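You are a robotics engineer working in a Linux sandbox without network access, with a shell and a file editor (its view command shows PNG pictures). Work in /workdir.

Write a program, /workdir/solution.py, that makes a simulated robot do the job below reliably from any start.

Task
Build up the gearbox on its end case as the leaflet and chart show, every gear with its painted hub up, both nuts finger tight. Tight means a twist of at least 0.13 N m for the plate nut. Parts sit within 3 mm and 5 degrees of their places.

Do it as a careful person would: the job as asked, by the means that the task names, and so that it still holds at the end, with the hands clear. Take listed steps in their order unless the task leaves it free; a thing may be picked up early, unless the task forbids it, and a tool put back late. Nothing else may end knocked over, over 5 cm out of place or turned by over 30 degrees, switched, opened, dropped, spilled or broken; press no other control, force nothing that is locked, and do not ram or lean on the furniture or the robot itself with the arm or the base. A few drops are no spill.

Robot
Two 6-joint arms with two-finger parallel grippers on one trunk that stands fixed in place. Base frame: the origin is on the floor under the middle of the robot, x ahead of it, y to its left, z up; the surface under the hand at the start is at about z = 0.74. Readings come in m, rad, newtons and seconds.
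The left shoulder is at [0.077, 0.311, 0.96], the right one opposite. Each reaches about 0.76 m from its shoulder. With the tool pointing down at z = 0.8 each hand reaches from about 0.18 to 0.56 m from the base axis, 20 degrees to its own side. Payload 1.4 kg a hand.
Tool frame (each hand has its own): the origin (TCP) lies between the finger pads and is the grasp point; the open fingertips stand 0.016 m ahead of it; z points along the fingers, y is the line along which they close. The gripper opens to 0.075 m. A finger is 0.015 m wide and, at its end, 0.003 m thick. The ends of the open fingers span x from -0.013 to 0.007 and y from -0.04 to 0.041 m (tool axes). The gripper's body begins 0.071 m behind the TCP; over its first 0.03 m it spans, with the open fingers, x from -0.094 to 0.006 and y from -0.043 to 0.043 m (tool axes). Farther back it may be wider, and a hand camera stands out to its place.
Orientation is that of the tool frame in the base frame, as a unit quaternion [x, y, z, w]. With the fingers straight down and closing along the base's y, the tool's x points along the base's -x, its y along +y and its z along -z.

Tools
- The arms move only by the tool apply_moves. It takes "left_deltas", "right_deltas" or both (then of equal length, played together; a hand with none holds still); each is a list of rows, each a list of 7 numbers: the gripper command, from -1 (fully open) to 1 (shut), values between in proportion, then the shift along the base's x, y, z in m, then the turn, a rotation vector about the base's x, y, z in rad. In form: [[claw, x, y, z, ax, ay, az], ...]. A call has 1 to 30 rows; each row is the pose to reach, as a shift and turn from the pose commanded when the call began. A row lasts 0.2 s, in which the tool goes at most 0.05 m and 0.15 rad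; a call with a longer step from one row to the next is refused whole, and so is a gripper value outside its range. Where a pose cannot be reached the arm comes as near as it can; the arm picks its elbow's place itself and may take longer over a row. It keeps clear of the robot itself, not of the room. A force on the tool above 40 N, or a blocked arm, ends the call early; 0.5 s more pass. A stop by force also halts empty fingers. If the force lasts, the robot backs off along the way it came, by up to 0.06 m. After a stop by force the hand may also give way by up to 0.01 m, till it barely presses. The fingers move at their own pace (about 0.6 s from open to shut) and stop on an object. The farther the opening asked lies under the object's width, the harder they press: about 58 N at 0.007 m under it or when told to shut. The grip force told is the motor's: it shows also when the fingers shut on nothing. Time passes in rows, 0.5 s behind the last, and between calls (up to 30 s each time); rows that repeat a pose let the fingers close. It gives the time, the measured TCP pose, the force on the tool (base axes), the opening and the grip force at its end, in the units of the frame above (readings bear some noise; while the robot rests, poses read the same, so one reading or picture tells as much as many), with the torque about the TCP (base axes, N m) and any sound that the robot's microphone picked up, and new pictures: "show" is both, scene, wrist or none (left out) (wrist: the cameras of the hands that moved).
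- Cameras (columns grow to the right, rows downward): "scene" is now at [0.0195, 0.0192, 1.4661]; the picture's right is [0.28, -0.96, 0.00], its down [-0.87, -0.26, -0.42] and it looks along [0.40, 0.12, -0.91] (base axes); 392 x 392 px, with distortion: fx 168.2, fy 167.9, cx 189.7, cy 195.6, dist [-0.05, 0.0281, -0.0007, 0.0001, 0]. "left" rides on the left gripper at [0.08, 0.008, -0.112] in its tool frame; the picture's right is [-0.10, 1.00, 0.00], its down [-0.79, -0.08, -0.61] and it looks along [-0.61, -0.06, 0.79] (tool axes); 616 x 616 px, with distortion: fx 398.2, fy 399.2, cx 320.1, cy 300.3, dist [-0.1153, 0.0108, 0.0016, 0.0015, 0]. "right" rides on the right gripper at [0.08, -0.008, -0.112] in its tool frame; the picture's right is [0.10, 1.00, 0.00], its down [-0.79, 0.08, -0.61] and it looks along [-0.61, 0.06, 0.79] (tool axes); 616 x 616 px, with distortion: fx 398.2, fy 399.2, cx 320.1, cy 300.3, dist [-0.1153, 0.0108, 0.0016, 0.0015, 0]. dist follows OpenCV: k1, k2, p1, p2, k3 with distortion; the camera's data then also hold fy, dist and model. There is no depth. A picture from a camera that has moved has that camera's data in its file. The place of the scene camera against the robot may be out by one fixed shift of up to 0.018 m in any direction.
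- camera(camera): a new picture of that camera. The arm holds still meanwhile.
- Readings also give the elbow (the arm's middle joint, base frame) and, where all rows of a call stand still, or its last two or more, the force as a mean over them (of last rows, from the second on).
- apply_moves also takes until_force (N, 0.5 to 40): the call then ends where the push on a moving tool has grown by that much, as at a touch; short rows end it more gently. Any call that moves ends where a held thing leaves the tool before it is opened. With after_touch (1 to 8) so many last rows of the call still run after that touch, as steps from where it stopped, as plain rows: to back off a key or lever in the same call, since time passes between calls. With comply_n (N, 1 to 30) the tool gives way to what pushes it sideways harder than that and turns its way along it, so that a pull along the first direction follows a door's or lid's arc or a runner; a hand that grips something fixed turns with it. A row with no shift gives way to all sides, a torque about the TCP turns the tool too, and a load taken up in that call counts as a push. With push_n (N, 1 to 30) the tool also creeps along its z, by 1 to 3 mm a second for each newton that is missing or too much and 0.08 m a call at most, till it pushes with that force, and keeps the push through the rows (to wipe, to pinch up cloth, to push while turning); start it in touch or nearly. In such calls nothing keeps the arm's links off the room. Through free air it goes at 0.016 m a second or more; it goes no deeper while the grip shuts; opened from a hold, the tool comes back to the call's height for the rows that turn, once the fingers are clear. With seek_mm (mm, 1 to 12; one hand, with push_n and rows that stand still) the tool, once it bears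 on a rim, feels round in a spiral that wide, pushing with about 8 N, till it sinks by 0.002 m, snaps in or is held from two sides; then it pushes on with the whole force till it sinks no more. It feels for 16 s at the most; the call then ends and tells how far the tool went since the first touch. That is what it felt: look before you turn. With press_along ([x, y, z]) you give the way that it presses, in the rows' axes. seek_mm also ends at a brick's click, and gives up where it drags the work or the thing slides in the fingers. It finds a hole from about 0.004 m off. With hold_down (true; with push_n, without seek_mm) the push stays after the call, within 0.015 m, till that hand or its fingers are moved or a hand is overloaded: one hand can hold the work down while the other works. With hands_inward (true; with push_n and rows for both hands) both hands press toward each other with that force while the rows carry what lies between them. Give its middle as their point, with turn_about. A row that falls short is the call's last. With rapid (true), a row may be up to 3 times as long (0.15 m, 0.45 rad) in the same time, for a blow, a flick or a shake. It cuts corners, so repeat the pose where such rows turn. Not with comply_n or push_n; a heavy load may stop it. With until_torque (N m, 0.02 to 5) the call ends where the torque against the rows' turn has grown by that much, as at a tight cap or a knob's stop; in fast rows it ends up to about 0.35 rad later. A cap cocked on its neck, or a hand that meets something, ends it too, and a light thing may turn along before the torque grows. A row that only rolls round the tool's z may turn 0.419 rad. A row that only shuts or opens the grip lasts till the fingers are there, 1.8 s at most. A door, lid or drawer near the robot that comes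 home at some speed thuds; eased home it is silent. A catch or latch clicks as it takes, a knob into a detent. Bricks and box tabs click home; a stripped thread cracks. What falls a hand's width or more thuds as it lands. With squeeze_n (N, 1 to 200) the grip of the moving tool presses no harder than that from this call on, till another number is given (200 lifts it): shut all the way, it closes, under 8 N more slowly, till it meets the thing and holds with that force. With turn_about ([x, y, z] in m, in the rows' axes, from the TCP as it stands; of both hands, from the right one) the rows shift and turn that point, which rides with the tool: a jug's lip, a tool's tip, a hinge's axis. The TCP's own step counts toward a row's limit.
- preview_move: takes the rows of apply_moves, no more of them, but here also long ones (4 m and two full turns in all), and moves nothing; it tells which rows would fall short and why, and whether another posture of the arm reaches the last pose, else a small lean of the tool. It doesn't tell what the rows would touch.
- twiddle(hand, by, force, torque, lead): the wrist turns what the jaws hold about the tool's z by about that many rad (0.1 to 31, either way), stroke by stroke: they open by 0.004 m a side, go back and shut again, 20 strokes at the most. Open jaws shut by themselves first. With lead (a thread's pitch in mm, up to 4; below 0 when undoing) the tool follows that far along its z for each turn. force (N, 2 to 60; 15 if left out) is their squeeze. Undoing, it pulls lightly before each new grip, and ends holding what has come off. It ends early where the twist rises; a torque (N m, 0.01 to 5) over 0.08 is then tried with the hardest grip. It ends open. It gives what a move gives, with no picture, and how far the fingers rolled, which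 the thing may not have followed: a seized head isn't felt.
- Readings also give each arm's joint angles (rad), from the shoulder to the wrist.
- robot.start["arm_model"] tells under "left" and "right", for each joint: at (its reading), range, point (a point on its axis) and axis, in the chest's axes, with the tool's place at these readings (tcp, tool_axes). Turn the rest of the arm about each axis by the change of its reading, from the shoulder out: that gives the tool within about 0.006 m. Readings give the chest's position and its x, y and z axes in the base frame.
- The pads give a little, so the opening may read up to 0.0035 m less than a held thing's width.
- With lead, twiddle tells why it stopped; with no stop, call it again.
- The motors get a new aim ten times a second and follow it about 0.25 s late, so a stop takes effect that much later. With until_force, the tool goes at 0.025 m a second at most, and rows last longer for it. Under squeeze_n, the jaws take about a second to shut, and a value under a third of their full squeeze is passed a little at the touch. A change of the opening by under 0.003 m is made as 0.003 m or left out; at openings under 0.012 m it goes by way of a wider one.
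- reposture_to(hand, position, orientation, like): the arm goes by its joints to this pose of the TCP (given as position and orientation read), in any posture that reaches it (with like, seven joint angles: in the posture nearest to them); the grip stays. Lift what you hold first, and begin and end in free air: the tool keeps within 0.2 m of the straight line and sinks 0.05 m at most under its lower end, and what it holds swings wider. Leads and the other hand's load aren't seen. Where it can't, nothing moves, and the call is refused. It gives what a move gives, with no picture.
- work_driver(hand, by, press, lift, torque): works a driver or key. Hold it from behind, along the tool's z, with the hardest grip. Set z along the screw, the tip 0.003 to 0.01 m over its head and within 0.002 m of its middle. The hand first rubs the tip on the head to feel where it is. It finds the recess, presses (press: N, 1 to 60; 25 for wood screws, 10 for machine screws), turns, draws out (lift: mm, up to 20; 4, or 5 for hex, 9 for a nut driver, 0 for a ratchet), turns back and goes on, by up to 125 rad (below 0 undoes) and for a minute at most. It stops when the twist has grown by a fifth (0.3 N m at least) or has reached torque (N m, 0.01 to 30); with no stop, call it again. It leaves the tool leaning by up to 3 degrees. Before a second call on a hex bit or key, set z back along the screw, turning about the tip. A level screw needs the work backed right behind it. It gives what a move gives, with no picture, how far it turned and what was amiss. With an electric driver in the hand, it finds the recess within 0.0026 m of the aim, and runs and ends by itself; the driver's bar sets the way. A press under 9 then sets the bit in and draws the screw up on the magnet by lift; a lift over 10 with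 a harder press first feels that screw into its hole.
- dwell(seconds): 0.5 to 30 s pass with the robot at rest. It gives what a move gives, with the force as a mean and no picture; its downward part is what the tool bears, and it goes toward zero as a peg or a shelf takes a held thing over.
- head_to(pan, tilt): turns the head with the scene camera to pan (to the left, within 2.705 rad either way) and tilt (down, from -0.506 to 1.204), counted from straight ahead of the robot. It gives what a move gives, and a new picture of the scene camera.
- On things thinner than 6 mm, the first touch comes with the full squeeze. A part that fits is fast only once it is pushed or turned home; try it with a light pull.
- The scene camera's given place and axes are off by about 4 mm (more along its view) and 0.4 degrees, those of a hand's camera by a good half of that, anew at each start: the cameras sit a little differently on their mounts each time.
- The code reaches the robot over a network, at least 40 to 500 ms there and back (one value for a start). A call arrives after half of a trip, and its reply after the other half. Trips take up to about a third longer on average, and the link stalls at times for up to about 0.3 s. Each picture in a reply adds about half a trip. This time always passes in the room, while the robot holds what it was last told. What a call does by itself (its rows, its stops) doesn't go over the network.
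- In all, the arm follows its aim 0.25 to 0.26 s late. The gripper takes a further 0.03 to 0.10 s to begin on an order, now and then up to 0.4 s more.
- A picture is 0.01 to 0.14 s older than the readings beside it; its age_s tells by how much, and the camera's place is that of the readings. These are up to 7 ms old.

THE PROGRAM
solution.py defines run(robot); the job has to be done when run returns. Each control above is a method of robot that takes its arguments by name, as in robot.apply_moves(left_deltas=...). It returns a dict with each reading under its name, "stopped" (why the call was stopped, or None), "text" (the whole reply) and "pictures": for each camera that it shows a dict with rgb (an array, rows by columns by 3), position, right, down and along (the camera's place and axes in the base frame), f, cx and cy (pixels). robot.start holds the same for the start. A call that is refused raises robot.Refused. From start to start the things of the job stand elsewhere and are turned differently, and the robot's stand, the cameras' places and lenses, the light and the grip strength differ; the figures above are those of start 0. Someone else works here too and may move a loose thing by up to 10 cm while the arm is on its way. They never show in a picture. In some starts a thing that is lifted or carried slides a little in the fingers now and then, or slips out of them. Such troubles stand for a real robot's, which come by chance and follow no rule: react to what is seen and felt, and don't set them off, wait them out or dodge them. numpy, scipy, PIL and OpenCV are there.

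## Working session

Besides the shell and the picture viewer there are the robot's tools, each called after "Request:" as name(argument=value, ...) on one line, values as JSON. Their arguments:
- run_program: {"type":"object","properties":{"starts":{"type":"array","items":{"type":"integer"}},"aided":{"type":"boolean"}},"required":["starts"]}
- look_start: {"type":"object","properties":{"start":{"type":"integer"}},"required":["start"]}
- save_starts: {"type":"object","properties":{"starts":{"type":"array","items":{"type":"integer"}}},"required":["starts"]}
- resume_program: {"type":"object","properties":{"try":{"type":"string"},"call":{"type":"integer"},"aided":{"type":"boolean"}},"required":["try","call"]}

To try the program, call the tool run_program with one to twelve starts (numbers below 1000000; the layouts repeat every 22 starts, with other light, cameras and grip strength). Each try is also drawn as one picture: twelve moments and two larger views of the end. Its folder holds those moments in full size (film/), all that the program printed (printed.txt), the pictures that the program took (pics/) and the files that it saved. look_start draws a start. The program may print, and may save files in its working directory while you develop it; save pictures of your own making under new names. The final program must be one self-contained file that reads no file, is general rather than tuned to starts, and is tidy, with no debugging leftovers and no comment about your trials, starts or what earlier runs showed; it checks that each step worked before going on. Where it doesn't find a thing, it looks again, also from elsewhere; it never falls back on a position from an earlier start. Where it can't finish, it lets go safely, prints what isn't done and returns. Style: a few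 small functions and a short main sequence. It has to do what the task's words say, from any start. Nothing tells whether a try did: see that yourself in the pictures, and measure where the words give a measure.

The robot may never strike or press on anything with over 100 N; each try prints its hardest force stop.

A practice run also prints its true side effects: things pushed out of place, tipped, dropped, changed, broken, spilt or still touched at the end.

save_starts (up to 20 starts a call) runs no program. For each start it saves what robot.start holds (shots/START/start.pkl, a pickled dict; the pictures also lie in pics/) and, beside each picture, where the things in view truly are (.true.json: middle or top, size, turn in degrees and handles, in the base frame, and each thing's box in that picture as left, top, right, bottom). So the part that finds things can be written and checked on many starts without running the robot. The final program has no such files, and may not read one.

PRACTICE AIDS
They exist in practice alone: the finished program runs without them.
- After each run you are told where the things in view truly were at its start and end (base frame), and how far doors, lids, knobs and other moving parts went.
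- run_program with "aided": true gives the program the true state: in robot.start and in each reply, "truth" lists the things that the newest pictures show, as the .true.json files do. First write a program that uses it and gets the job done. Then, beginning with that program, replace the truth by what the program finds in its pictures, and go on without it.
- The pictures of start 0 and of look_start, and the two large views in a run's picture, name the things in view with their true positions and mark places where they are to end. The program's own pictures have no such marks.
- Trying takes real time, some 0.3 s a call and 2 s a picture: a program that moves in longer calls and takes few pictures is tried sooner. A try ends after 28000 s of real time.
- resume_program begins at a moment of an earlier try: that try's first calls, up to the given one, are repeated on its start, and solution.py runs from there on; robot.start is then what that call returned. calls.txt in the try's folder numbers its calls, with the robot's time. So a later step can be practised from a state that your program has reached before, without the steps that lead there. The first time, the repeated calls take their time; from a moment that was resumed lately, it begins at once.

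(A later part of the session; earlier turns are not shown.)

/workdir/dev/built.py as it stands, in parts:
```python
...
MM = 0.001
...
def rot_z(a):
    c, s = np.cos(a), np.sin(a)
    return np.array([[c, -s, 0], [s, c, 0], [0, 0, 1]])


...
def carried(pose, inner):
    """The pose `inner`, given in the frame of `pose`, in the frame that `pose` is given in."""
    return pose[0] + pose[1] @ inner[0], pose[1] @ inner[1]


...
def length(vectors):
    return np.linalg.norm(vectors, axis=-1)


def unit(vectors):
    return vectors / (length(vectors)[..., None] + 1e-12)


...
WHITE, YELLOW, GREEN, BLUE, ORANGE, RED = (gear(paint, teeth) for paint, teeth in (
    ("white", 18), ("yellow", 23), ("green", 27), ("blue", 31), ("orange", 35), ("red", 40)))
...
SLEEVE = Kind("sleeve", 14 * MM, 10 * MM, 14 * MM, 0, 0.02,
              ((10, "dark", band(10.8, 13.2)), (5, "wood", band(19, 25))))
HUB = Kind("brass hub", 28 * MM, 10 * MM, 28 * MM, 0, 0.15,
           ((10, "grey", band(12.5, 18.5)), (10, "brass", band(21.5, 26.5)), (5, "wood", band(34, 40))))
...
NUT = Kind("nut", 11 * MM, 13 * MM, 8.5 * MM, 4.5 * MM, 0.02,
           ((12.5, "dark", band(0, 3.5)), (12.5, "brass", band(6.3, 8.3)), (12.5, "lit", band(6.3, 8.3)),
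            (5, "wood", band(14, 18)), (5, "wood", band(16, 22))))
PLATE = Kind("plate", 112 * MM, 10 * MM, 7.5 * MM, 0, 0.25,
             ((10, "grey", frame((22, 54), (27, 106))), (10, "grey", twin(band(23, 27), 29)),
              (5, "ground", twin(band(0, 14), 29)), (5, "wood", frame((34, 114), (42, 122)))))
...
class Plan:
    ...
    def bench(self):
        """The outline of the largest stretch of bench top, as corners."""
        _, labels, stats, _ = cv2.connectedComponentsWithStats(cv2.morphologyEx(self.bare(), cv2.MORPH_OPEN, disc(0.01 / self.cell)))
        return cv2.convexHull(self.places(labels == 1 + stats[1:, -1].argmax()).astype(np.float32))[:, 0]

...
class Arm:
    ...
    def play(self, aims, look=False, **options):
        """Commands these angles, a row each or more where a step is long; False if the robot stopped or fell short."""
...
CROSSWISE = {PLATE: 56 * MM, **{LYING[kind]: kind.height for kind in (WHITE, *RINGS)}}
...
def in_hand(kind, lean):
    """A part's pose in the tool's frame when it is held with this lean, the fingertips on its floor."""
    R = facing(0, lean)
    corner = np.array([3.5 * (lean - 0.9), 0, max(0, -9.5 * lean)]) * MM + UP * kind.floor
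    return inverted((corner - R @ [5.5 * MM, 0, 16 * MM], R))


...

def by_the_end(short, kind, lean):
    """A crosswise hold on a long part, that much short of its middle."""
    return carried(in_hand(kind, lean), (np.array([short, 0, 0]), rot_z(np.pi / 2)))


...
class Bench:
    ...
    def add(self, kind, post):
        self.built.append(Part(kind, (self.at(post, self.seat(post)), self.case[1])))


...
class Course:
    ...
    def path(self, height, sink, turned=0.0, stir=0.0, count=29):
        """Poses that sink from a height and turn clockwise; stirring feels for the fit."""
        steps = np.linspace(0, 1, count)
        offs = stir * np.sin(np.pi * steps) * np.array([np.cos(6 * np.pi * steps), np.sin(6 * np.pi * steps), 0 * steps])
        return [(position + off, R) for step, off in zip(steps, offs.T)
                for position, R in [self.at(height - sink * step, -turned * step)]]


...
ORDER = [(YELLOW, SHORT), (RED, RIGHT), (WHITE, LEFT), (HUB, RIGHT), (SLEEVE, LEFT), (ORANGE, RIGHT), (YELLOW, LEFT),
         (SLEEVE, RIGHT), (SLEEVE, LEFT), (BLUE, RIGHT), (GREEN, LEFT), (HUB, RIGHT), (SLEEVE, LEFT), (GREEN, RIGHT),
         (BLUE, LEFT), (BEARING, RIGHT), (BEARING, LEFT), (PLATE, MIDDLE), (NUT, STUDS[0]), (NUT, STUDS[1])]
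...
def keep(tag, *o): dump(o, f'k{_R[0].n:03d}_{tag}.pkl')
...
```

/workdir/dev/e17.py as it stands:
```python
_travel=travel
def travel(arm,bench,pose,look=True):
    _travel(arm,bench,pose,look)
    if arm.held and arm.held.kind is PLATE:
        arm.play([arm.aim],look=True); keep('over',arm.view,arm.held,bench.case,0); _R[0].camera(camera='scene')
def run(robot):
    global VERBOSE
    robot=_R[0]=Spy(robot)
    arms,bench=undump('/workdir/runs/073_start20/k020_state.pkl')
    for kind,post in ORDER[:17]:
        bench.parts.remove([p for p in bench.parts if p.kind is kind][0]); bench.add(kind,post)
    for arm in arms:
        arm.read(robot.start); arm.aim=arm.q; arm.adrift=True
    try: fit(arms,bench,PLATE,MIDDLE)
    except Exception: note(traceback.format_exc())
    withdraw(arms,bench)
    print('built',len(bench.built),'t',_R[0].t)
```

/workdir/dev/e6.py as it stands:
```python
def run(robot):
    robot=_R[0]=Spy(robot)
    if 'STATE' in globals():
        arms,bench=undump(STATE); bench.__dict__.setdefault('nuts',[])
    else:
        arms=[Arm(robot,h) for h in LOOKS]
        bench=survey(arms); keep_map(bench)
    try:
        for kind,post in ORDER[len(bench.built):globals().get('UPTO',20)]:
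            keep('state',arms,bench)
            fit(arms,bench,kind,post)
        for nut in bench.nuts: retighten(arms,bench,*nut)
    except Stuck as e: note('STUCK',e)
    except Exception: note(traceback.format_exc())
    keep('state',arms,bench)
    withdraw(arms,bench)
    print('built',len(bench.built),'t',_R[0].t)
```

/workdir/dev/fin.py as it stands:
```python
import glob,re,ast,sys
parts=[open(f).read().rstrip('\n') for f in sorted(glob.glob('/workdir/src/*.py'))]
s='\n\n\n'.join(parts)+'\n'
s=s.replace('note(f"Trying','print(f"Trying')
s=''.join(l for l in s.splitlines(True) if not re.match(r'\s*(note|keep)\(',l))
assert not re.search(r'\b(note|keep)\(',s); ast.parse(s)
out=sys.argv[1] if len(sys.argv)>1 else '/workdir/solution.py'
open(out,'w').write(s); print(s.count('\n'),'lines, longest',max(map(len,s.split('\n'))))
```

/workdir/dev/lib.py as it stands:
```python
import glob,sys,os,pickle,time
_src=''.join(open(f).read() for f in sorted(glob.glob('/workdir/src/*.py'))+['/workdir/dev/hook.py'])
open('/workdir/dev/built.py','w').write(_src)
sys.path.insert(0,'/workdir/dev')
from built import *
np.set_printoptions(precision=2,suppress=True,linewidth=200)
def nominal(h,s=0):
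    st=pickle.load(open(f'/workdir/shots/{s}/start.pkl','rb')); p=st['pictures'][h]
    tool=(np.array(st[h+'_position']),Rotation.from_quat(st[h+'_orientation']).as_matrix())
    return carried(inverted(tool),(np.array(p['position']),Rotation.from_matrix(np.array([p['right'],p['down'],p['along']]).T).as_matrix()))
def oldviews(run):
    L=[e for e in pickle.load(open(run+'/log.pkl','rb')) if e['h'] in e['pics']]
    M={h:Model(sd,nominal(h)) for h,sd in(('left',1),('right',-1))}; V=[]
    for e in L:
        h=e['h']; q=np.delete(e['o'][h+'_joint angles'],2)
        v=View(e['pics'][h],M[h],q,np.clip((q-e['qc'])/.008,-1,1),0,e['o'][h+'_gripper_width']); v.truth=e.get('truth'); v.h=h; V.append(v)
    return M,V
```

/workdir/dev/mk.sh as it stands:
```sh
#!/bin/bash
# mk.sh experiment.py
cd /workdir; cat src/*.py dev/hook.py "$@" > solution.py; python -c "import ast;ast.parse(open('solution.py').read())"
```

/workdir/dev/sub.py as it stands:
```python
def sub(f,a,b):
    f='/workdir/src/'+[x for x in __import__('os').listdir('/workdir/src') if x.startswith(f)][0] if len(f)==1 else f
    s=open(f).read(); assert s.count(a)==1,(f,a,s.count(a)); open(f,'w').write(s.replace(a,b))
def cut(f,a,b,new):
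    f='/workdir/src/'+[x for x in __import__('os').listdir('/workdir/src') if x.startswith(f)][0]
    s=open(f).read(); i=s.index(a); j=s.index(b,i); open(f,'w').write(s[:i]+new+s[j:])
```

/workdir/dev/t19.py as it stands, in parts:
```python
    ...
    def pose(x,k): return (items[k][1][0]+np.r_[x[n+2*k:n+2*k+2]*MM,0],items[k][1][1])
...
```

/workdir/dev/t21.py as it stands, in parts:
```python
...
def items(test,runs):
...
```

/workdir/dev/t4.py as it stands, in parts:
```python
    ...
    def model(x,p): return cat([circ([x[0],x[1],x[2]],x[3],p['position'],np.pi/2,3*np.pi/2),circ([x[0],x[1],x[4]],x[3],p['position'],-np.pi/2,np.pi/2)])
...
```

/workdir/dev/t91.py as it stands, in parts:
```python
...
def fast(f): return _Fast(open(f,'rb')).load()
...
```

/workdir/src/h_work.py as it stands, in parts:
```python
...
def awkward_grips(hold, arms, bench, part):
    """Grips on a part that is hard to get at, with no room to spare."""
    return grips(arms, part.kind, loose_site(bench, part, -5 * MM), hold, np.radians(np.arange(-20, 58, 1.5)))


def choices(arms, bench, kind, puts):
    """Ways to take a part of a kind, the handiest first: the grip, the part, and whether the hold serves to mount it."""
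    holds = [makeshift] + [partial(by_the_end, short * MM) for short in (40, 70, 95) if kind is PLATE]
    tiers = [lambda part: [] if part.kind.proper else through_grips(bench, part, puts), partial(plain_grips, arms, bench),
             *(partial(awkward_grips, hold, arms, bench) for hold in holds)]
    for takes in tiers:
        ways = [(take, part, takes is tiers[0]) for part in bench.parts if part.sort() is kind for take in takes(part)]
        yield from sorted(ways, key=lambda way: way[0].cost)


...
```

```bash
cd /workdir && grep '^#' runs/074_start20/log.txt | head -40; ls runs/074_start20 runs/074_start20/pics | tr '\n' ' '; python dev/ov.py 3 300 1 $(ls runs/074_start20/k*_see.pkl runs/074_start20/k*_over.pkl | sort | head -6)
```

```text
#   > plate left False cost 3.3 [52. 15.] [665.9  33.3]
#   room 20
#    loc 0 [-0. -0. -0. -0. -0. -0.]
#    see 0.90 plate [ 0.8  0.5  0.4 -4.4 -2.6 -5.4]
#    poise [ 1.3  1.3 14.3] [ 0.2  2.4 -2.   1.8 -2.2  1.1]
#    landed [ 1.3 -0.2  0.5 -3.1 -1.5  1.7]
#    down [ 0.2 -0.4  0.5 -4.   6.9  0.6] width 55.4 [0.1, -0.1, 2.1]
#    stand plate [375.1  78.8 754.7] [52.1 -0. ]
#   room 20
#   > plate left True cost 1.3 [20.   0.3] [379.2   0.7]
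#   room 20
#    loc 55 [-0.1  0.1 -0.2  0.6  0.5 -0.6]
#    see 0.82 plate [ -1.   -0.8  -0.1  -1.1  -5.5 -10.3]
#    landed [-0.6  0.2  0.4 -8.2  1.2 -2.8]
#    down [-0.9  1.8 -0.1 -0.1  1.6 -3.4] width 14.1 [-1.8, 1.2, 4.4]
#   room 20
#    held 0.71 [ 0.3 -0.2  0.1 -3.8 -2.6  0. ]
#    case 0.72 [ 0.3  0.7  0.5 -0.1 -0.3  0.7]
#    poise [-0.4 -0.5  9. ] [ 2.1  1.8 -0.8 -2.3 -5.1  2.6]
#    on [-1.4 -0.7 -9.1  5.9 21.6 -0.5] [-4.2, 1.8, -3.3]
#    case 0.59 [ 0.3  1.7  0.3  1.7 -2.6  1. ]
#    seat 0.71 [ 0.3 -0.1 -0.2 -0.  -0.  -0. ]
#    press [ 0.5 -0.1  3.   2.1 -6.8  2.4] [0.6, 0.1, 0.9]
#    press [ 0.  -0.7  2.2  0.4 -5.2 -0.9] [1.7, -0.5, 5.4]
#    press [-0.4 -0.6  1.3  1.3 -2.  -0.8] [-2.9, 0.4, 4.4]
#    press [-0.3 -0.5  1.5  1.9 -2.3 -2.8] [-3.9, 1.6, 4.3]
#    press [-3.1 -0.   1.7 -4.4 12.5 -3.8] [1.4, -1.1, 2.4]
#    press [-3.4 -0.8  0.7 -3.3 14.  -5.9] [-4.4, 2.9, 2.7]
#    press [-3.3 -0.7  1.6 -4.3 12.3 -5.6] [0.0, -0.1, 3.8]
#    press [-3.3 -0.3  1.4 -3.8 13.1 -5. ] [-1.3, 1.5, 4.8]
#    press [ 1.   1.3  4.5  4.2 -5.3  2.6] [0.7, 0.2, 1.6]
#    press [ 0.3  0.7  1.8  3.8 -1.8  0.3] [0.1, 0.9, 4.6]
#    press [ 0.3  1.1  1.2  3.6 -1.   2.9] [1.5, -0.1, 8.2]
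#    press [ 0.1  1.   1.2  3.8 -0.9  1.8] [0.7, 0.2, 7.2]
#    case 0.54 [-0.5  0.7  0.   1.3 -1.7 -0.7]
#    seat 0.71 [ 0.3 -0.1 -0.3 -0.  -0.   0. ]
#   room 20
runs/074_start20: calls.txt film film.png k003_see.pkl k009_over.pkl k015_see.pkl k021_over.pkl k023_over.pkl k029_after.pkl k049_after.pkl log.txt pics printed.txt solution.py  runs/074_start20/pics: 476_left.json 476_left.png 482_left.json 482_left.png 483_scene.json 483_scene.png 488_left.json 488_left.png 494_left.json 494_left.png 495_scene.json 495_scene.png 496_left.json 496_left.png 502_left.json 502_left.png 522_left.json 522_left.png 
```

View /workdir/pics/m.png

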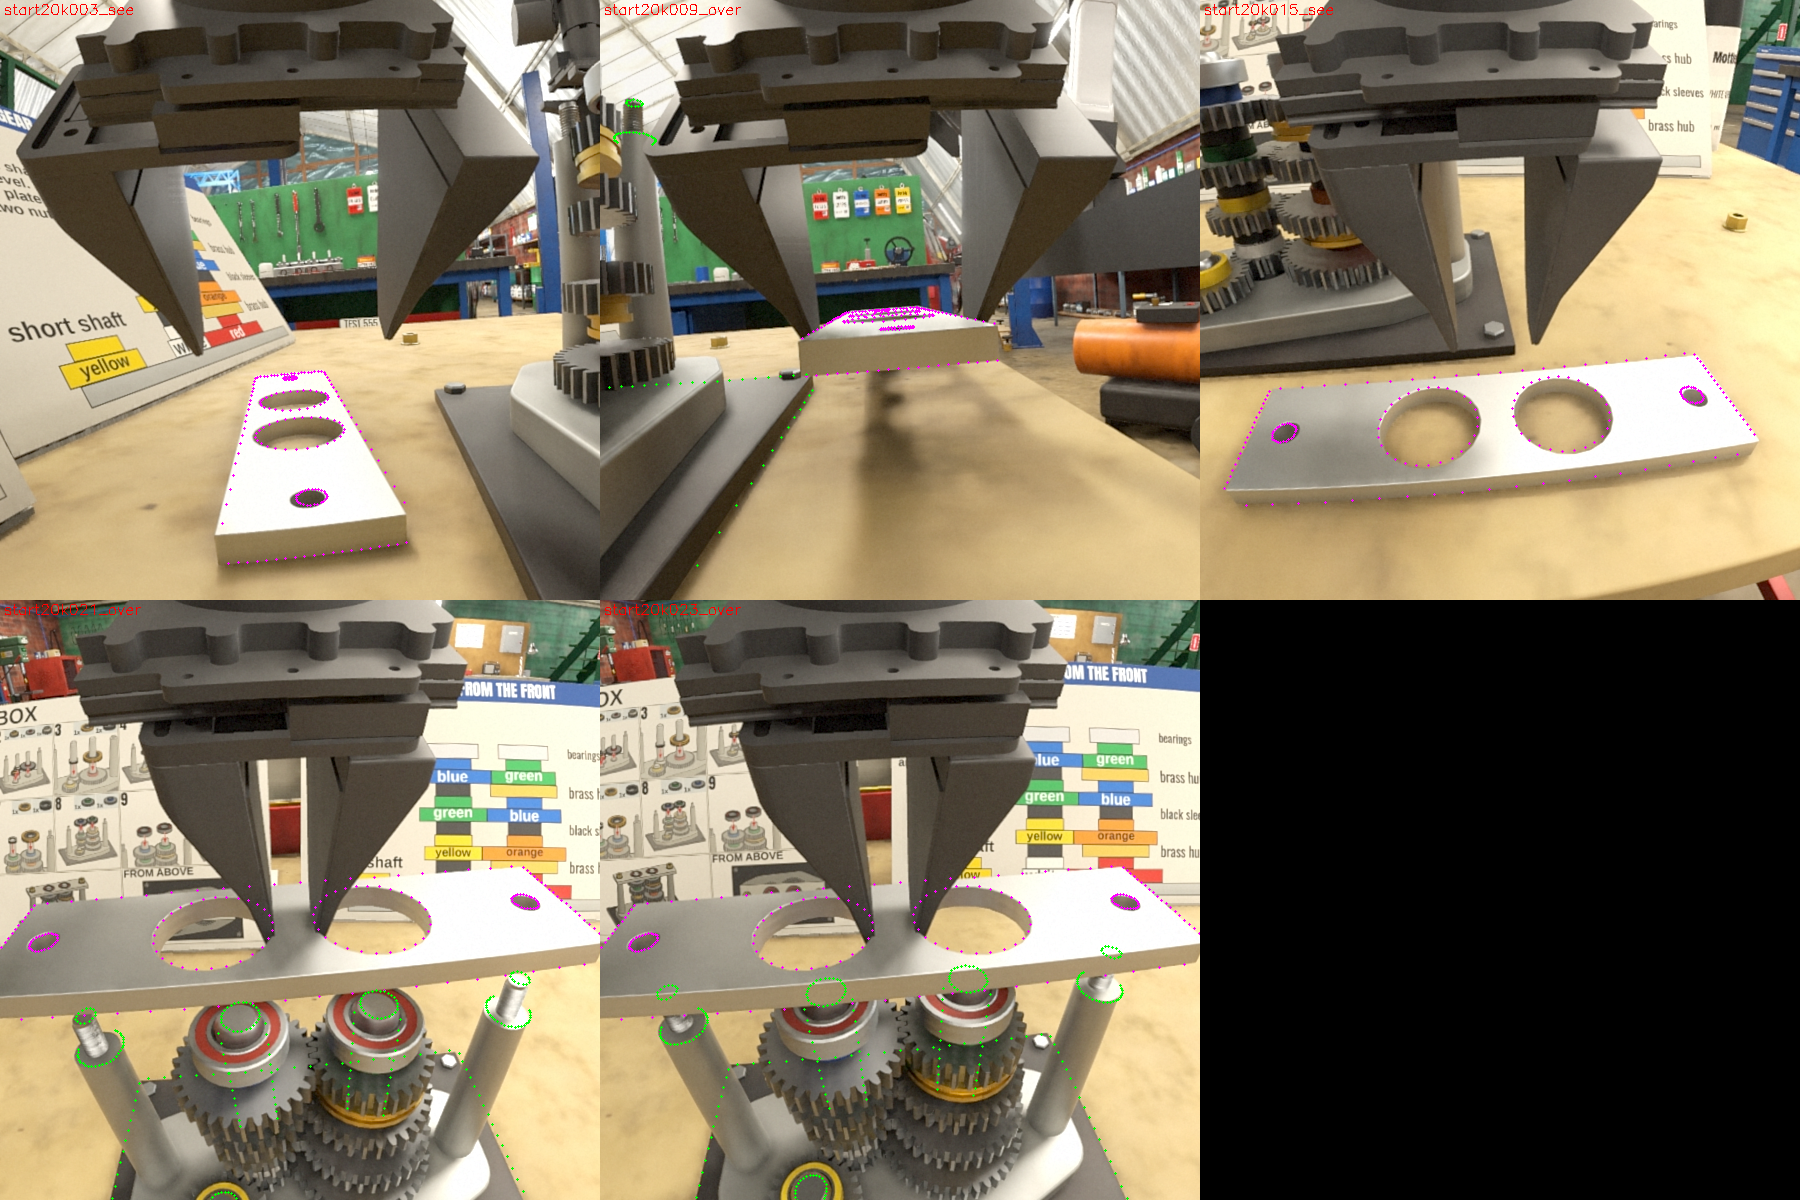

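```bash
cd /workdir/dev && cat > t94.py <<'E'
from t91 import *
cases={13:RED,18:SLEEVE,12:NUT,8:NUT,7:HUB,9:PLATE}
for n,kind in cases.items():
  for d in sorted(glob.glob('/workdir/runs/*_start*/map.pkl')):
    d=os.path.dirname(d)
    if int(d.split('start')[1])%22!=n: continue
    f=sorted(glob.glob(d+'/k*_state.pkl'))
    if not f: continue
    try: arms,bench=fast(f[0])
    except Exception as e: continue
    far=lambda p:min(length((p.pose[0]-a.model.shoulder)[:2]) for a in arms)
    c=[p for p in bench.parts if p.kind is kind]
    if not c: continue
    part=max(c,key=far); last=max(i for i,(k,_) in enumerate(ORDER) if k is kind)
    for k,post in ORDER[:last]:
        c=[p for p in bench.parts if p.kind is k and p is not part]
        if c: bench.parts.remove(min(c,key=far))
        bench.add(k,post)
    p0=part.pose[0].copy(); a=min(arms,key=lambda a:length((p0-a.model.shoulder)[:2])); u=unit((p0-a.model.shoulder)*[1,1,0]); out=[]
    for s in (0,3,6,10,15,25):
        part.pose=(p0+u*s*MM,part.pose[1]); out.append(len(awkward_grips(makeshift,arms,bench,part)))
    print(n,kind.name,d.split('/')[-1],p0[:2].round(3).tolist(),out,flush=True)
E
python t94.py; sed -i 's/^    try: fit/    global by_the_end; _b=by_the_end; by_the_end=lambda s,k,l:_b(.095,k,l)\n    try: fit/' e17.py; ./mk.sh dev/e17.py
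```

```text
13 red gear 020_start13 [0.685, 0.641] [2, 1, 1, 0, 0, 0]
13 red gear 032_start13 [0.685, 0.642] [2, 1, 1, 0, 0, 0]
13 red gear 051_start13 [0.684, 0.641] [2, 2, 1, 0, 0, 0]
13 red gear 052_start13 [0.684, 0.641] [2, 2, 1, 0, 0, 0]
13 red gear 053_start79 [0.684, 0.64] [2, 2, 1, 0, 0, 0]
13 red gear 062_start101 [0.684, 0.641] [2, 2, 1, 0, 0, 0]
13 red gear 068_start123 [0.685, 0.643] [2, 1, 0, 0, 0, 0]
18 sleeve 020_start18 [0.865, 0.65] [0, 0, 0, 0, 0, 0]
18 sleeve 032_start18 [0.686, 0.043] [2, 2, 1, 2, 1, 0]
18 sleeve 058_start84 [0.685, 0.041] [3, 2, 2, 3, 1, 0]
18 sleeve 064_start106 [0.685, 0.042] [5, 2, 2, 2, 1, 0]
18 sleeve 068_start128 [0.683, 0.042] [3, 2, 2, 2, 1, 0]
12 nut 020_start12 [0.708, -0.047] [5, 4, 4, 3, 2, 0]
12 nut 050_start12 [0.709, -0.047] [5, 4, 4, 3, 2, 0]
12 nut 053_start78 [0.709, -0.047] [5, 4, 3, 3, 2, 0]
12 nut 062_start100 [0.708, -0.048] [5, 4, 4, 3, 2, 0]
12 nut 068_start122 [0.709, -0.047] [5, 4, 4, 3, 2, 0]
8 nut 010_start8 [0.726, -0.093] [5, 5, 4, 3, 2, 0]
8 nut 011_start8 [0.726, -0.094] [5, 5, 4, 3, 2, 0]
8 nut 014_start8 [0.726, -0.094] [5, 5, 4, 3, 2, 0]
8 nut 052_start8 [0.726, -0.094] [5, 5, 4, 3, 2, 0]
8 nut 053_start74 [0.726, -0.093] [5, 4, 4, 3, 2, 0]
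8 nut 062_start96 [0.727, -0.093] [5, 4, 4, 3, 2, 0]
8 nut 064_start118 [0.726, -0.094] [5, 5, 4, 3, 2, 0]
7 brass hub 019_start7 [0.71, 0.098] [7, 6, 6, 5, 4, 2]
7 brass hub 032_start7 [0.711, 0.097] [7, 6, 6, 5, 4, 2]
7 brass hub 053_start73 [0.711, 0.098] [7, 6, 6, 5, 4, 2]
7 brass hub 062_start95 [0.711, 0.098] [7, 6, 6, 5, 4, 2]
7 brass hub 064_start117 [0.71, 0.098] [7, 7, 6, 5, 4, 2]
7 brass hub 070_start7 [0.71, 0.098] [7, 7, 6, 5, 4, 2]
7 brass hub 071_start7 [0.711, 0.097] [7, 7, 6, 5, 4, 2]
9 plate 019_start9 [0.635, -0.066] [3, 2, 0, 0, 0, 1]
9 plate 032_start9 [0.635, -0.064] [7, 6, 6, 4, 3, 0]
9 plate 050_start9 [0.636, -0.064] [7, 6, 6, 4, 3, 0]
9 plate 053_start75 [0.635, -0.065] [7, 7, 6, 5, 3, 1]
9 plate 062_start97 [0.635, -0.067] [7, 7, 6, 5, 3, 1]
9 plate 064_start119 [0.634, -0.067] [8, 7, 6, 5, 4, 1]
9 plate 071_start9 [0.634, -0.068] [8, 7, 6, 5, 4, 1]
```

Request:
resume_program(try="072_start20", call=418)

```text
start 20: the program ran to its end; ended at 1274 s after 54 calls; force stops 0; side effects: none; picture: runs/075_start20/film.png
truly, at the start (base frame, m): eighteen tooth gear middle [0.654, 0.407, 0.75], turned -125.0 degrees; twenty-three tooth gear middle [0.531, 0.532, 0.75], turned 102.0 degrees; spacer sleeve middle [0.695, -0.323, 0.745], turned 164.0 degrees; synchro hub middle [0.35, 0.025, 0.745], turned 13.0 degrees; twenty-three tooth gear middle [0.355, 0.305, 0.75], turned 31.0 degrees; thirty-five tooth gear middle [0.405, 0.399, 0.75], turned 22.0 degrees; spacer sleeve middle [0.583, -0.429, 0.745], turned -178.0 degrees; spacer sleeve middle [0.482, -0.281, 0.745], turned 15.0 degrees; twenty-seven tooth gear middle [0.41, 0.524, 0.75], turned -116.0 degrees; thirty-one tooth gear middle [0.537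, 0.415, 0.75], turned 133.0 degrees; spacer sleeve middle [0.572, -0.347, 0.745], turned -22.0 degrees; synchro hub middle [0.475, -0.161, 0.745], turned -27.0 degrees; thirty-one tooth gear middle [0.642, 0.301, 0.75], turned -31.0 degrees; twenty-seven tooth gear middle [0.549, 0.312, 0.75], turned 152.0 degrees; sealed bearing middle [0.394, -0.202, 0.746], turned -95.0 degrees; sealed bearing middle [0.412, -0.3, 0.746], turned 117.0 degrees
truly, at the end (base frame, m): eighteen tooth gear middle [0.5, 0.139, 0.78], turned -146.0 degrees; forty tooth gear middle [0.5, 0.081, 0.78], turned -9.0 degrees; twenty-three tooth gear middle [0.465, 0.159, 0.78], turned 64.0 degrees; synchro hub middle [0.5, 0.08, 0.795], turned -13.0 degrees; twenty-three tooth gear middle [0.5, 0.139, 0.81], turned 26.0 degrees; thirty-five tooth gear middle [0.5, 0.08, 0.81], turned 13.0 degrees; spacer sleeve middle [0.5, 0.139, 0.795], turned 103.0 degrees; twenty-seven tooth gear middle [0.5, 0.139, 0.84], turned -175.0 degrees; thirty-one tooth gear middle [0.5, 0.081, 0.84], turned 109.0 degrees; synchro hub middle [0.5, 0.081, 0.855], turned -10.0 degrees; thirty-one tooth gear middle [0.5, 0.139, 0.87], turned -53.0 degrees; twenty-seven tooth gear middle [0.5, 0.081, 0.87], turned 121.0 degrees; sealed bearing middle [0.5, 0.081, 0.886], turned -62.0 degrees; sealed bearing middle [0.5, 0.139, 0.886], turned 169.0 degrees; bearing plate middle [0.499, 0.11, 0.888], turned 90.0 degrees; plate nut middle [0.574, -0.255, 0.747], turned -117.0 degrees
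  ! 11 ['taken']
  ! 23 ['taken']
built 18 t 1274.1
```

```bash
cd /workdir/dev && grep '^#' ../runs/075_start20/log.txt | head -14; python - <<'E'
from sub import *
sub('f','''def by_the_end(short, kind, lean):
    """A crosswise hold on a long part, that much short of its middle."""
    return carried(in_hand(kind, lean), (np.array([short, 0, 0]), rot_z(np.pi / 2)))
''','''def at_a_stretch(short, kind, lean):
    """A hold on a part whose middle is out of reach by that much."""
    return carried(in_hand(kind, lean), (np.array([short, 0, 0]), rot_z(np.pi / 2 * (kind in CROSSWISE))))
''')
sub('h','''    holds = [makeshift] + [partial(by_the_end, short * MM) for short in (40, 70, 95) if kind is PLATE]
''','''    shorts = (40 * MM, 70 * MM, 95 * MM) if kind is PLATE else (kind.neck / 2,)
    holds = [makeshift] + [partial(at_a_stretch, short) for short in shorts]
''')
E
cat > /tmp/st.py <<'E'
UPTO=2
def makeshift(kind,lean): return at_a_stretch(kind.neck/2,kind,lean)
_travel=travel
def travel(arm,bench,pose,look=True):
    _travel(arm,bench,pose,look)
    if arm.held and arm.held.kind is RED:
        arm.play([arm.aim],look=True); keep('over',arm.view,arm.held,bench.case,0)
E
./mk.sh /tmp/st.py dev/e6.py
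```

```text
#   > plate left False cost 2.3 [50.5 15. ] [665.9  33.3]
#   room 20
#    loc 0 [ 0. -0.  0. -0. -0. -0.]
#    see 0.93 plate [ 0.8  0.2 -0.3 -2.9 -0.9 -4.4]
#    poise [ 1.3  3.8 12.1] [ 1.4  0.6 -0.3 -0.3 -2.4  0.5]
#    poise [ 1.2  0.8 13. ] [ 1.3  1.3 -0.   0.1 -4.5  1.8]
#    landed [ 0.7 -0.2  1.3 -0.4 -1.3  2.4]
#    down [ 0.2 -0.1  1.1  0.   1.7  2.5] width 55.8 [-6.0, 1.1, 2.9]
#    stand plate [374.8 103.8 755.5] [50.5 -0. ]
#   room 20
#   > plate left True cost 1.3 [20.   0.5] [379.5   0.7]
#   room 20
#    loc 52 [ 0.4  0.2 -0.2  1.  -0.3  0.3]
#    see 0.82 plate [-1.6 -0.1  0.2  1.9 -9.  -6. ]
```

Request:
run_program(starts=[13,79])

```text
start 13: the program ran to its end; ended at 159 s after 59 calls; force stops 0; side effects: none; picture: runs/076_start13/film.png
truly, at the start (base frame, m): eighteen tooth gear middle [0.597, 0.535, 0.75], turned -107.0 degrees; forty tooth gear middle [0.666, 0.66, 0.75], turned -90.0 degrees; twenty-three tooth gear middle [0.466, 0.604, 0.75], turned 62.0 degrees; spacer sleeve middle [0.388, -0.125, 0.745], turned 126.0 degrees; synchro hub middle [0.628, 0.141, 0.745], turned -100.0 degrees; twenty-three tooth gear middle [0.351, 0.324, 0.75], turned 3.0 degrees; thirty-five tooth gear middle [0.386, 0.498, 0.75], turned -79.0 degrees; spacer sleeve middle [0.386, -0.181, 0.745], turned -59.0 degrees; spacer sleeve middle [0.553, -0.184, 0.745], turned 146.0 degrees; twenty-seven tooth gear middle [0.364, 0.615, 0.75], turned 64.0 degrees; thirty-one tooth gear middle [0.509, 0.511, 0.75], turned 85.0 degrees; spacer sleeve middle [0.587, -0.241, 0.745], turned -65.0 degrees; synchro hub middle [0.509, -0.084, 0.745], turned -81.0 degrees; thirty-one tooth gear middle [0.637, 0.287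, 0.75], turned -107.0 degrees; twenty-seven tooth gear middle [0.541, 0.424, 0.75], turned 168.0 degrees; sealed bearing middle [0.446, -0.208, 0.746], turned 175.0 degrees
truly, at the end (base frame, m): eighteen tooth gear middle [0.597, 0.535, 0.75], turned -107.0 degrees; forty tooth gear middle [0.5, 0.181, 0.78], turned -113.0 degrees; twenty-three tooth gear middle [0.464, 0.26, 0.78], turned 28.0 degrees; spacer sleeve middle [0.388, -0.125, 0.745], turned 126.0 degrees; synchro hub middle [0.628, 0.141, 0.745], turned -100.0 degrees; twenty-three tooth gear middle [0.351, 0.324, 0.75], turned 3.0 degrees; thirty-five tooth gear middle [0.386, 0.498, 0.75], turned -79.0 degrees; spacer sleeve middle [0.386, -0.181, 0.745], turned -59.0 degrees; spacer sleeve middle [0.553, -0.184, 0.745], turned 146.0 degrees; twenty-seven tooth gear middle [0.364, 0.615, 0.75], turned 64.0 degrees; thirty-one tooth gear middle [0.509, 0.511, 0.75], turned 85.0 degrees; spacer sleeve middle [0.587, -0.241, 0.745], turned -65.0 degrees; synchro hub middle [0.509, -0.084, 0.745], turned -81.0 degrees; thirty-one tooth gear middle [0.637, 0.287, 0.75], turned -107.0 degrees; twenty-seven tooth gear middle [0.541, 0.424, 0.75], turned 168.0 degrees; sealed bearing middle [0.446, -0.208, 0.746], turned 175.0 degrees
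built 2 t 158.8

start 79: the program ran to its end; ended at 166 s after 59 calls; force stops 0; side effects: none; picture: runs/076_start79/film.png
truly, at the start (base frame, m): eighteen tooth gear middle [0.597, 0.535, 0.75], turned -107.0 degrees; forty tooth gear middle [0.666, 0.66, 0.75], turned -90.0 degrees; twenty-three tooth gear middle [0.466, 0.604, 0.75], turned 62.0 degrees; spacer sleeve middle [0.388, -0.125, 0.745], turned 126.0 degrees; synchro hub middle [0.628, 0.141, 0.745], turned -100.0 degrees; twenty-three tooth gear middle [0.351, 0.324, 0.75], turned 3.0 degrees; thirty-five tooth gear middle [0.386, 0.498, 0.75], turned -79.0 degrees; spacer sleeve middle [0.386, -0.181, 0.745], turned -59.0 degrees; spacer sleeve middle [0.553, -0.184, 0.745], turned 146.0 degrees; twenty-seven tooth gear middle [0.364, 0.615, 0.75], turned 64.0 degrees; thirty-one tooth gear middle [0.509, 0.511, 0.75], turned 85.0 degrees; spacer sleeve middle [0.587, -0.241, 0.745], turned -65.0 degrees; synchro hub middle [0.509, -0.084, 0.745], turned -81.0 degrees; thirty-one tooth gear middle [0.637, 0.287, 0.75], turned -107.0 degrees; twenty-seven tooth gear middle [0.541, 0.424, 0.75], turned 168.0 degrees; sealed bearing middle [0.446, -0.208, 0.746], turned 175.0 degrees
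truly, at the end (base frame, m): eighteen tooth gear middle [0.597, 0.535, 0.75], turned -107.0 degrees; forty tooth gear middle [0.5, 0.181, 0.78], turned -117.0 degrees; twenty-three tooth gear middle [0.464, 0.259, 0.78], turned 28.0 degrees; spacer sleeve middle [0.388, -0.125, 0.745], turned 126.0 degrees; synchro hub middle [0.628, 0.141, 0.745], turned -100.0 degrees; twenty-three tooth gear middle [0.351, 0.324, 0.75], turned 3.0 degrees; thirty-five tooth gear middle [0.386, 0.498, 0.75], turned -79.0 degrees; spacer sleeve middle [0.386, -0.181, 0.745], turned -59.0 degrees; spacer sleeve middle [0.553, -0.184, 0.745], turned 146.0 degrees; twenty-seven tooth gear middle [0.364, 0.615, 0.75], turned 64.0 degrees; thirty-one tooth gear middle [0.509, 0.511, 0.75], turned 85.0 degrees; spacer sleeve middle [0.587, -0.241, 0.745], turned -65.0 degrees; synchro hub middle [0.509, -0.084, 0.745], turned -81.0 degrees; thirty-one tooth gear middle [0.637, 0.287, 0.75], turned -107.0 degrees; twenty-seven tooth gear middle [0.541, 0.424, 0.75], turned 168.0 degrees; sealed bearing middle [0.446, -0.208, 0.746], turned 175.0 degrees
built 2 t 166.3
```

```bash
cd /workdir && for s in 13 79; do grep '^#' runs/076_start$s/log.txt | sed -n '/> red/,$p' | head -16; done; python dev/ov.py 4 130 2 $(ls runs/076_start13/k*_over.pkl | sed -n 2,3p) $(ls runs/076_start79/k*_over.pkl | sed -n 2,3p)
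```

```text
#   > red gear left False cost 1.8 [55.  28.6] [685.3 641.5]
#   room 20
#    loc 0 [ 0. -0.  0.  0. -0. -0.]
#    see 1.00 red gear [-2.3  0.8  1.1  0.  -0.   0. ]
#    poise [ 1.  -0.3 13.7] [ 3.  -0.3  3.2  2.4  0.5  2.1]
#    landed [ 1.7 -1.   0.1  0.4 -4.5 -2.9]
#    down [ 1.4 -0.7  0.6  1.6 -3.9 -1. ] width 28.8 [-3.8, -2.2, 1.9]
#    stand red gear [434.2 396.  764.3] [55.2 14.4]
#   room 20
#   > red gear left True cost 1.3 [25.  14.1] [451.1 398.1]
#   room 20
#    loc 25 [-0.3 -1.2 -1.4 -1.7  2.6 -0. ]
#    see 1.00 red gear [ 1.1 -0.5 -0.1 -0.  -0.  -0. ]
#    poise [-0.5  0.9 12.1] [ 3.8 -0.3  2.2  0.3  1.   2.1]
#    landed [ 1.5 -0.4  0.7  1.7 -2.9 -0.1]
#    down [ 1.1 -0.6  0.6  0.3 -1.2  1.9] width 28.8 [-3.9, 0.7, 1.2]
#   > red gear left False cost 1.9 [55.  28.7] [685.7 642.2]
#   room 20
#    loc 0 [ 0. -0.  0.  0. -0. -0.]
#    see 1.00 red gear [-1.3 -2.   0.8  0.   0.   0. ]
#    poise [-0.1  1.  14.2] [-0.5 -2.8  0.9  1.  -1.1  2.3]
#    landed [ 0.8 -0.1  0.4 -1.  -4.5 -1.7]
#    down [ 0.2  1.   0.4  0.1 -3.9  1.4] width 29.0 [-1.8, -0.8, 2.3]
#    stand red gear [433.9 395.9 764.1] [55.2 14.4]
#   room 20
#   > red gear left True cost 1.3 [25.  14.3] [451.4 400.1]
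#   room 20
#    loc 24 [ 0.1 -2.  -1.  -1.5  1.9 -1. ]
#    see 1.00 red gear [ 0.1 -0.9  0.1 -0.   0.  -0. ]
#    poise [ 1.3  1.4 13.7] [ 2.1 -3.3  3.6 -2.7  0.2  2.2]
#    landed [ 0.8  1.1  1.  -1.5 -2.4  6.7]
#    down [ 2.1 -0.8  1.5 -1.9 -4.5  3.7] width 29.0 [-3.9, 0.7, 3.1]
```

View /workdir/pics/m.png

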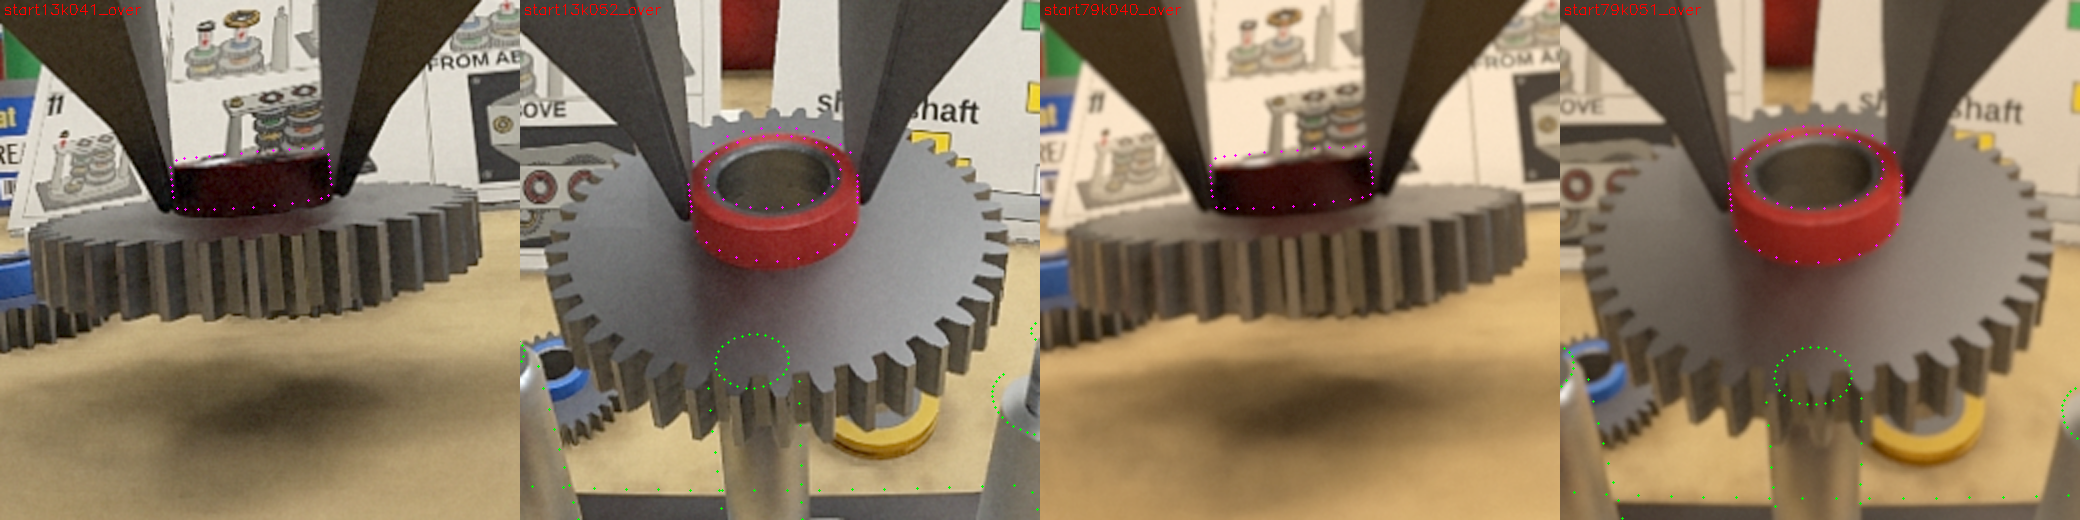

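```bash
cd /workdir && python dev/fin.py && cp solution.py dev/final_077.txt && rm -rf src_077 && cp -r src src_077 && diff dev/final_072.txt solution.py; python -m pyflakes solution.py 2>&1 | head
```

```text
1973 lines, longest 138
1116a1117,1121
> def at_a_stretch(short, kind, lean):
>     """A hold on a part whose middle is out of reach by that much."""
>     return carried(in_hand(kind, lean), (np.array([short, 0, 0]), rot_z(np.pi / 2 * (kind in CROSSWISE))))
> 
> 
1479a1485,1489
> def awkward_grips(hold, arms, bench, part):
>     """Grips on a part that is hard to get at, with no room to spare."""
>     return grips(arms, part.kind, loose_site(bench, part, -5 * MM), hold, np.radians(np.arange(-20, 58, 1.5)))
> 
> 
1482,1487c1492,1497
<     leans = np.radians(np.arange(-20, 58, 1.5))
<     tiers = ((lambda part: [] if part.kind.proper else through_grips(bench, part, puts), True),
<              (lambda part: plain_grips(arms, bench, part), False),
<              (lambda part: grips(arms, part.kind, loose_site(bench, part, -5 * MM), makeshift, leans), False))
<     for takes, direct in tiers:
<         ways = [(take, part, direct) for part in bench.parts if part.sort() is kind for take in takes(part)]
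---
>     shorts = (40 * MM, 70 * MM, 95 * MM) if kind is PLATE else (kind.neck / 2,)
>     holds = [makeshift] + [partial(at_a_stretch, short) for short in shorts]
>     tiers = [lambda part: [] if part.kind.proper else through_grips(bench, part, puts), partial(plain_grips, arms, bench),
>              *(partial(awkward_grips, hold, arms, bench) for hold in holds)]
>     for takes in tiers:
>         ways = [(take, part, takes is tiers[0]) for part in bench.parts if part.sort() is kind for take in takes(part)]
python3.13: No module named pyflakes
```

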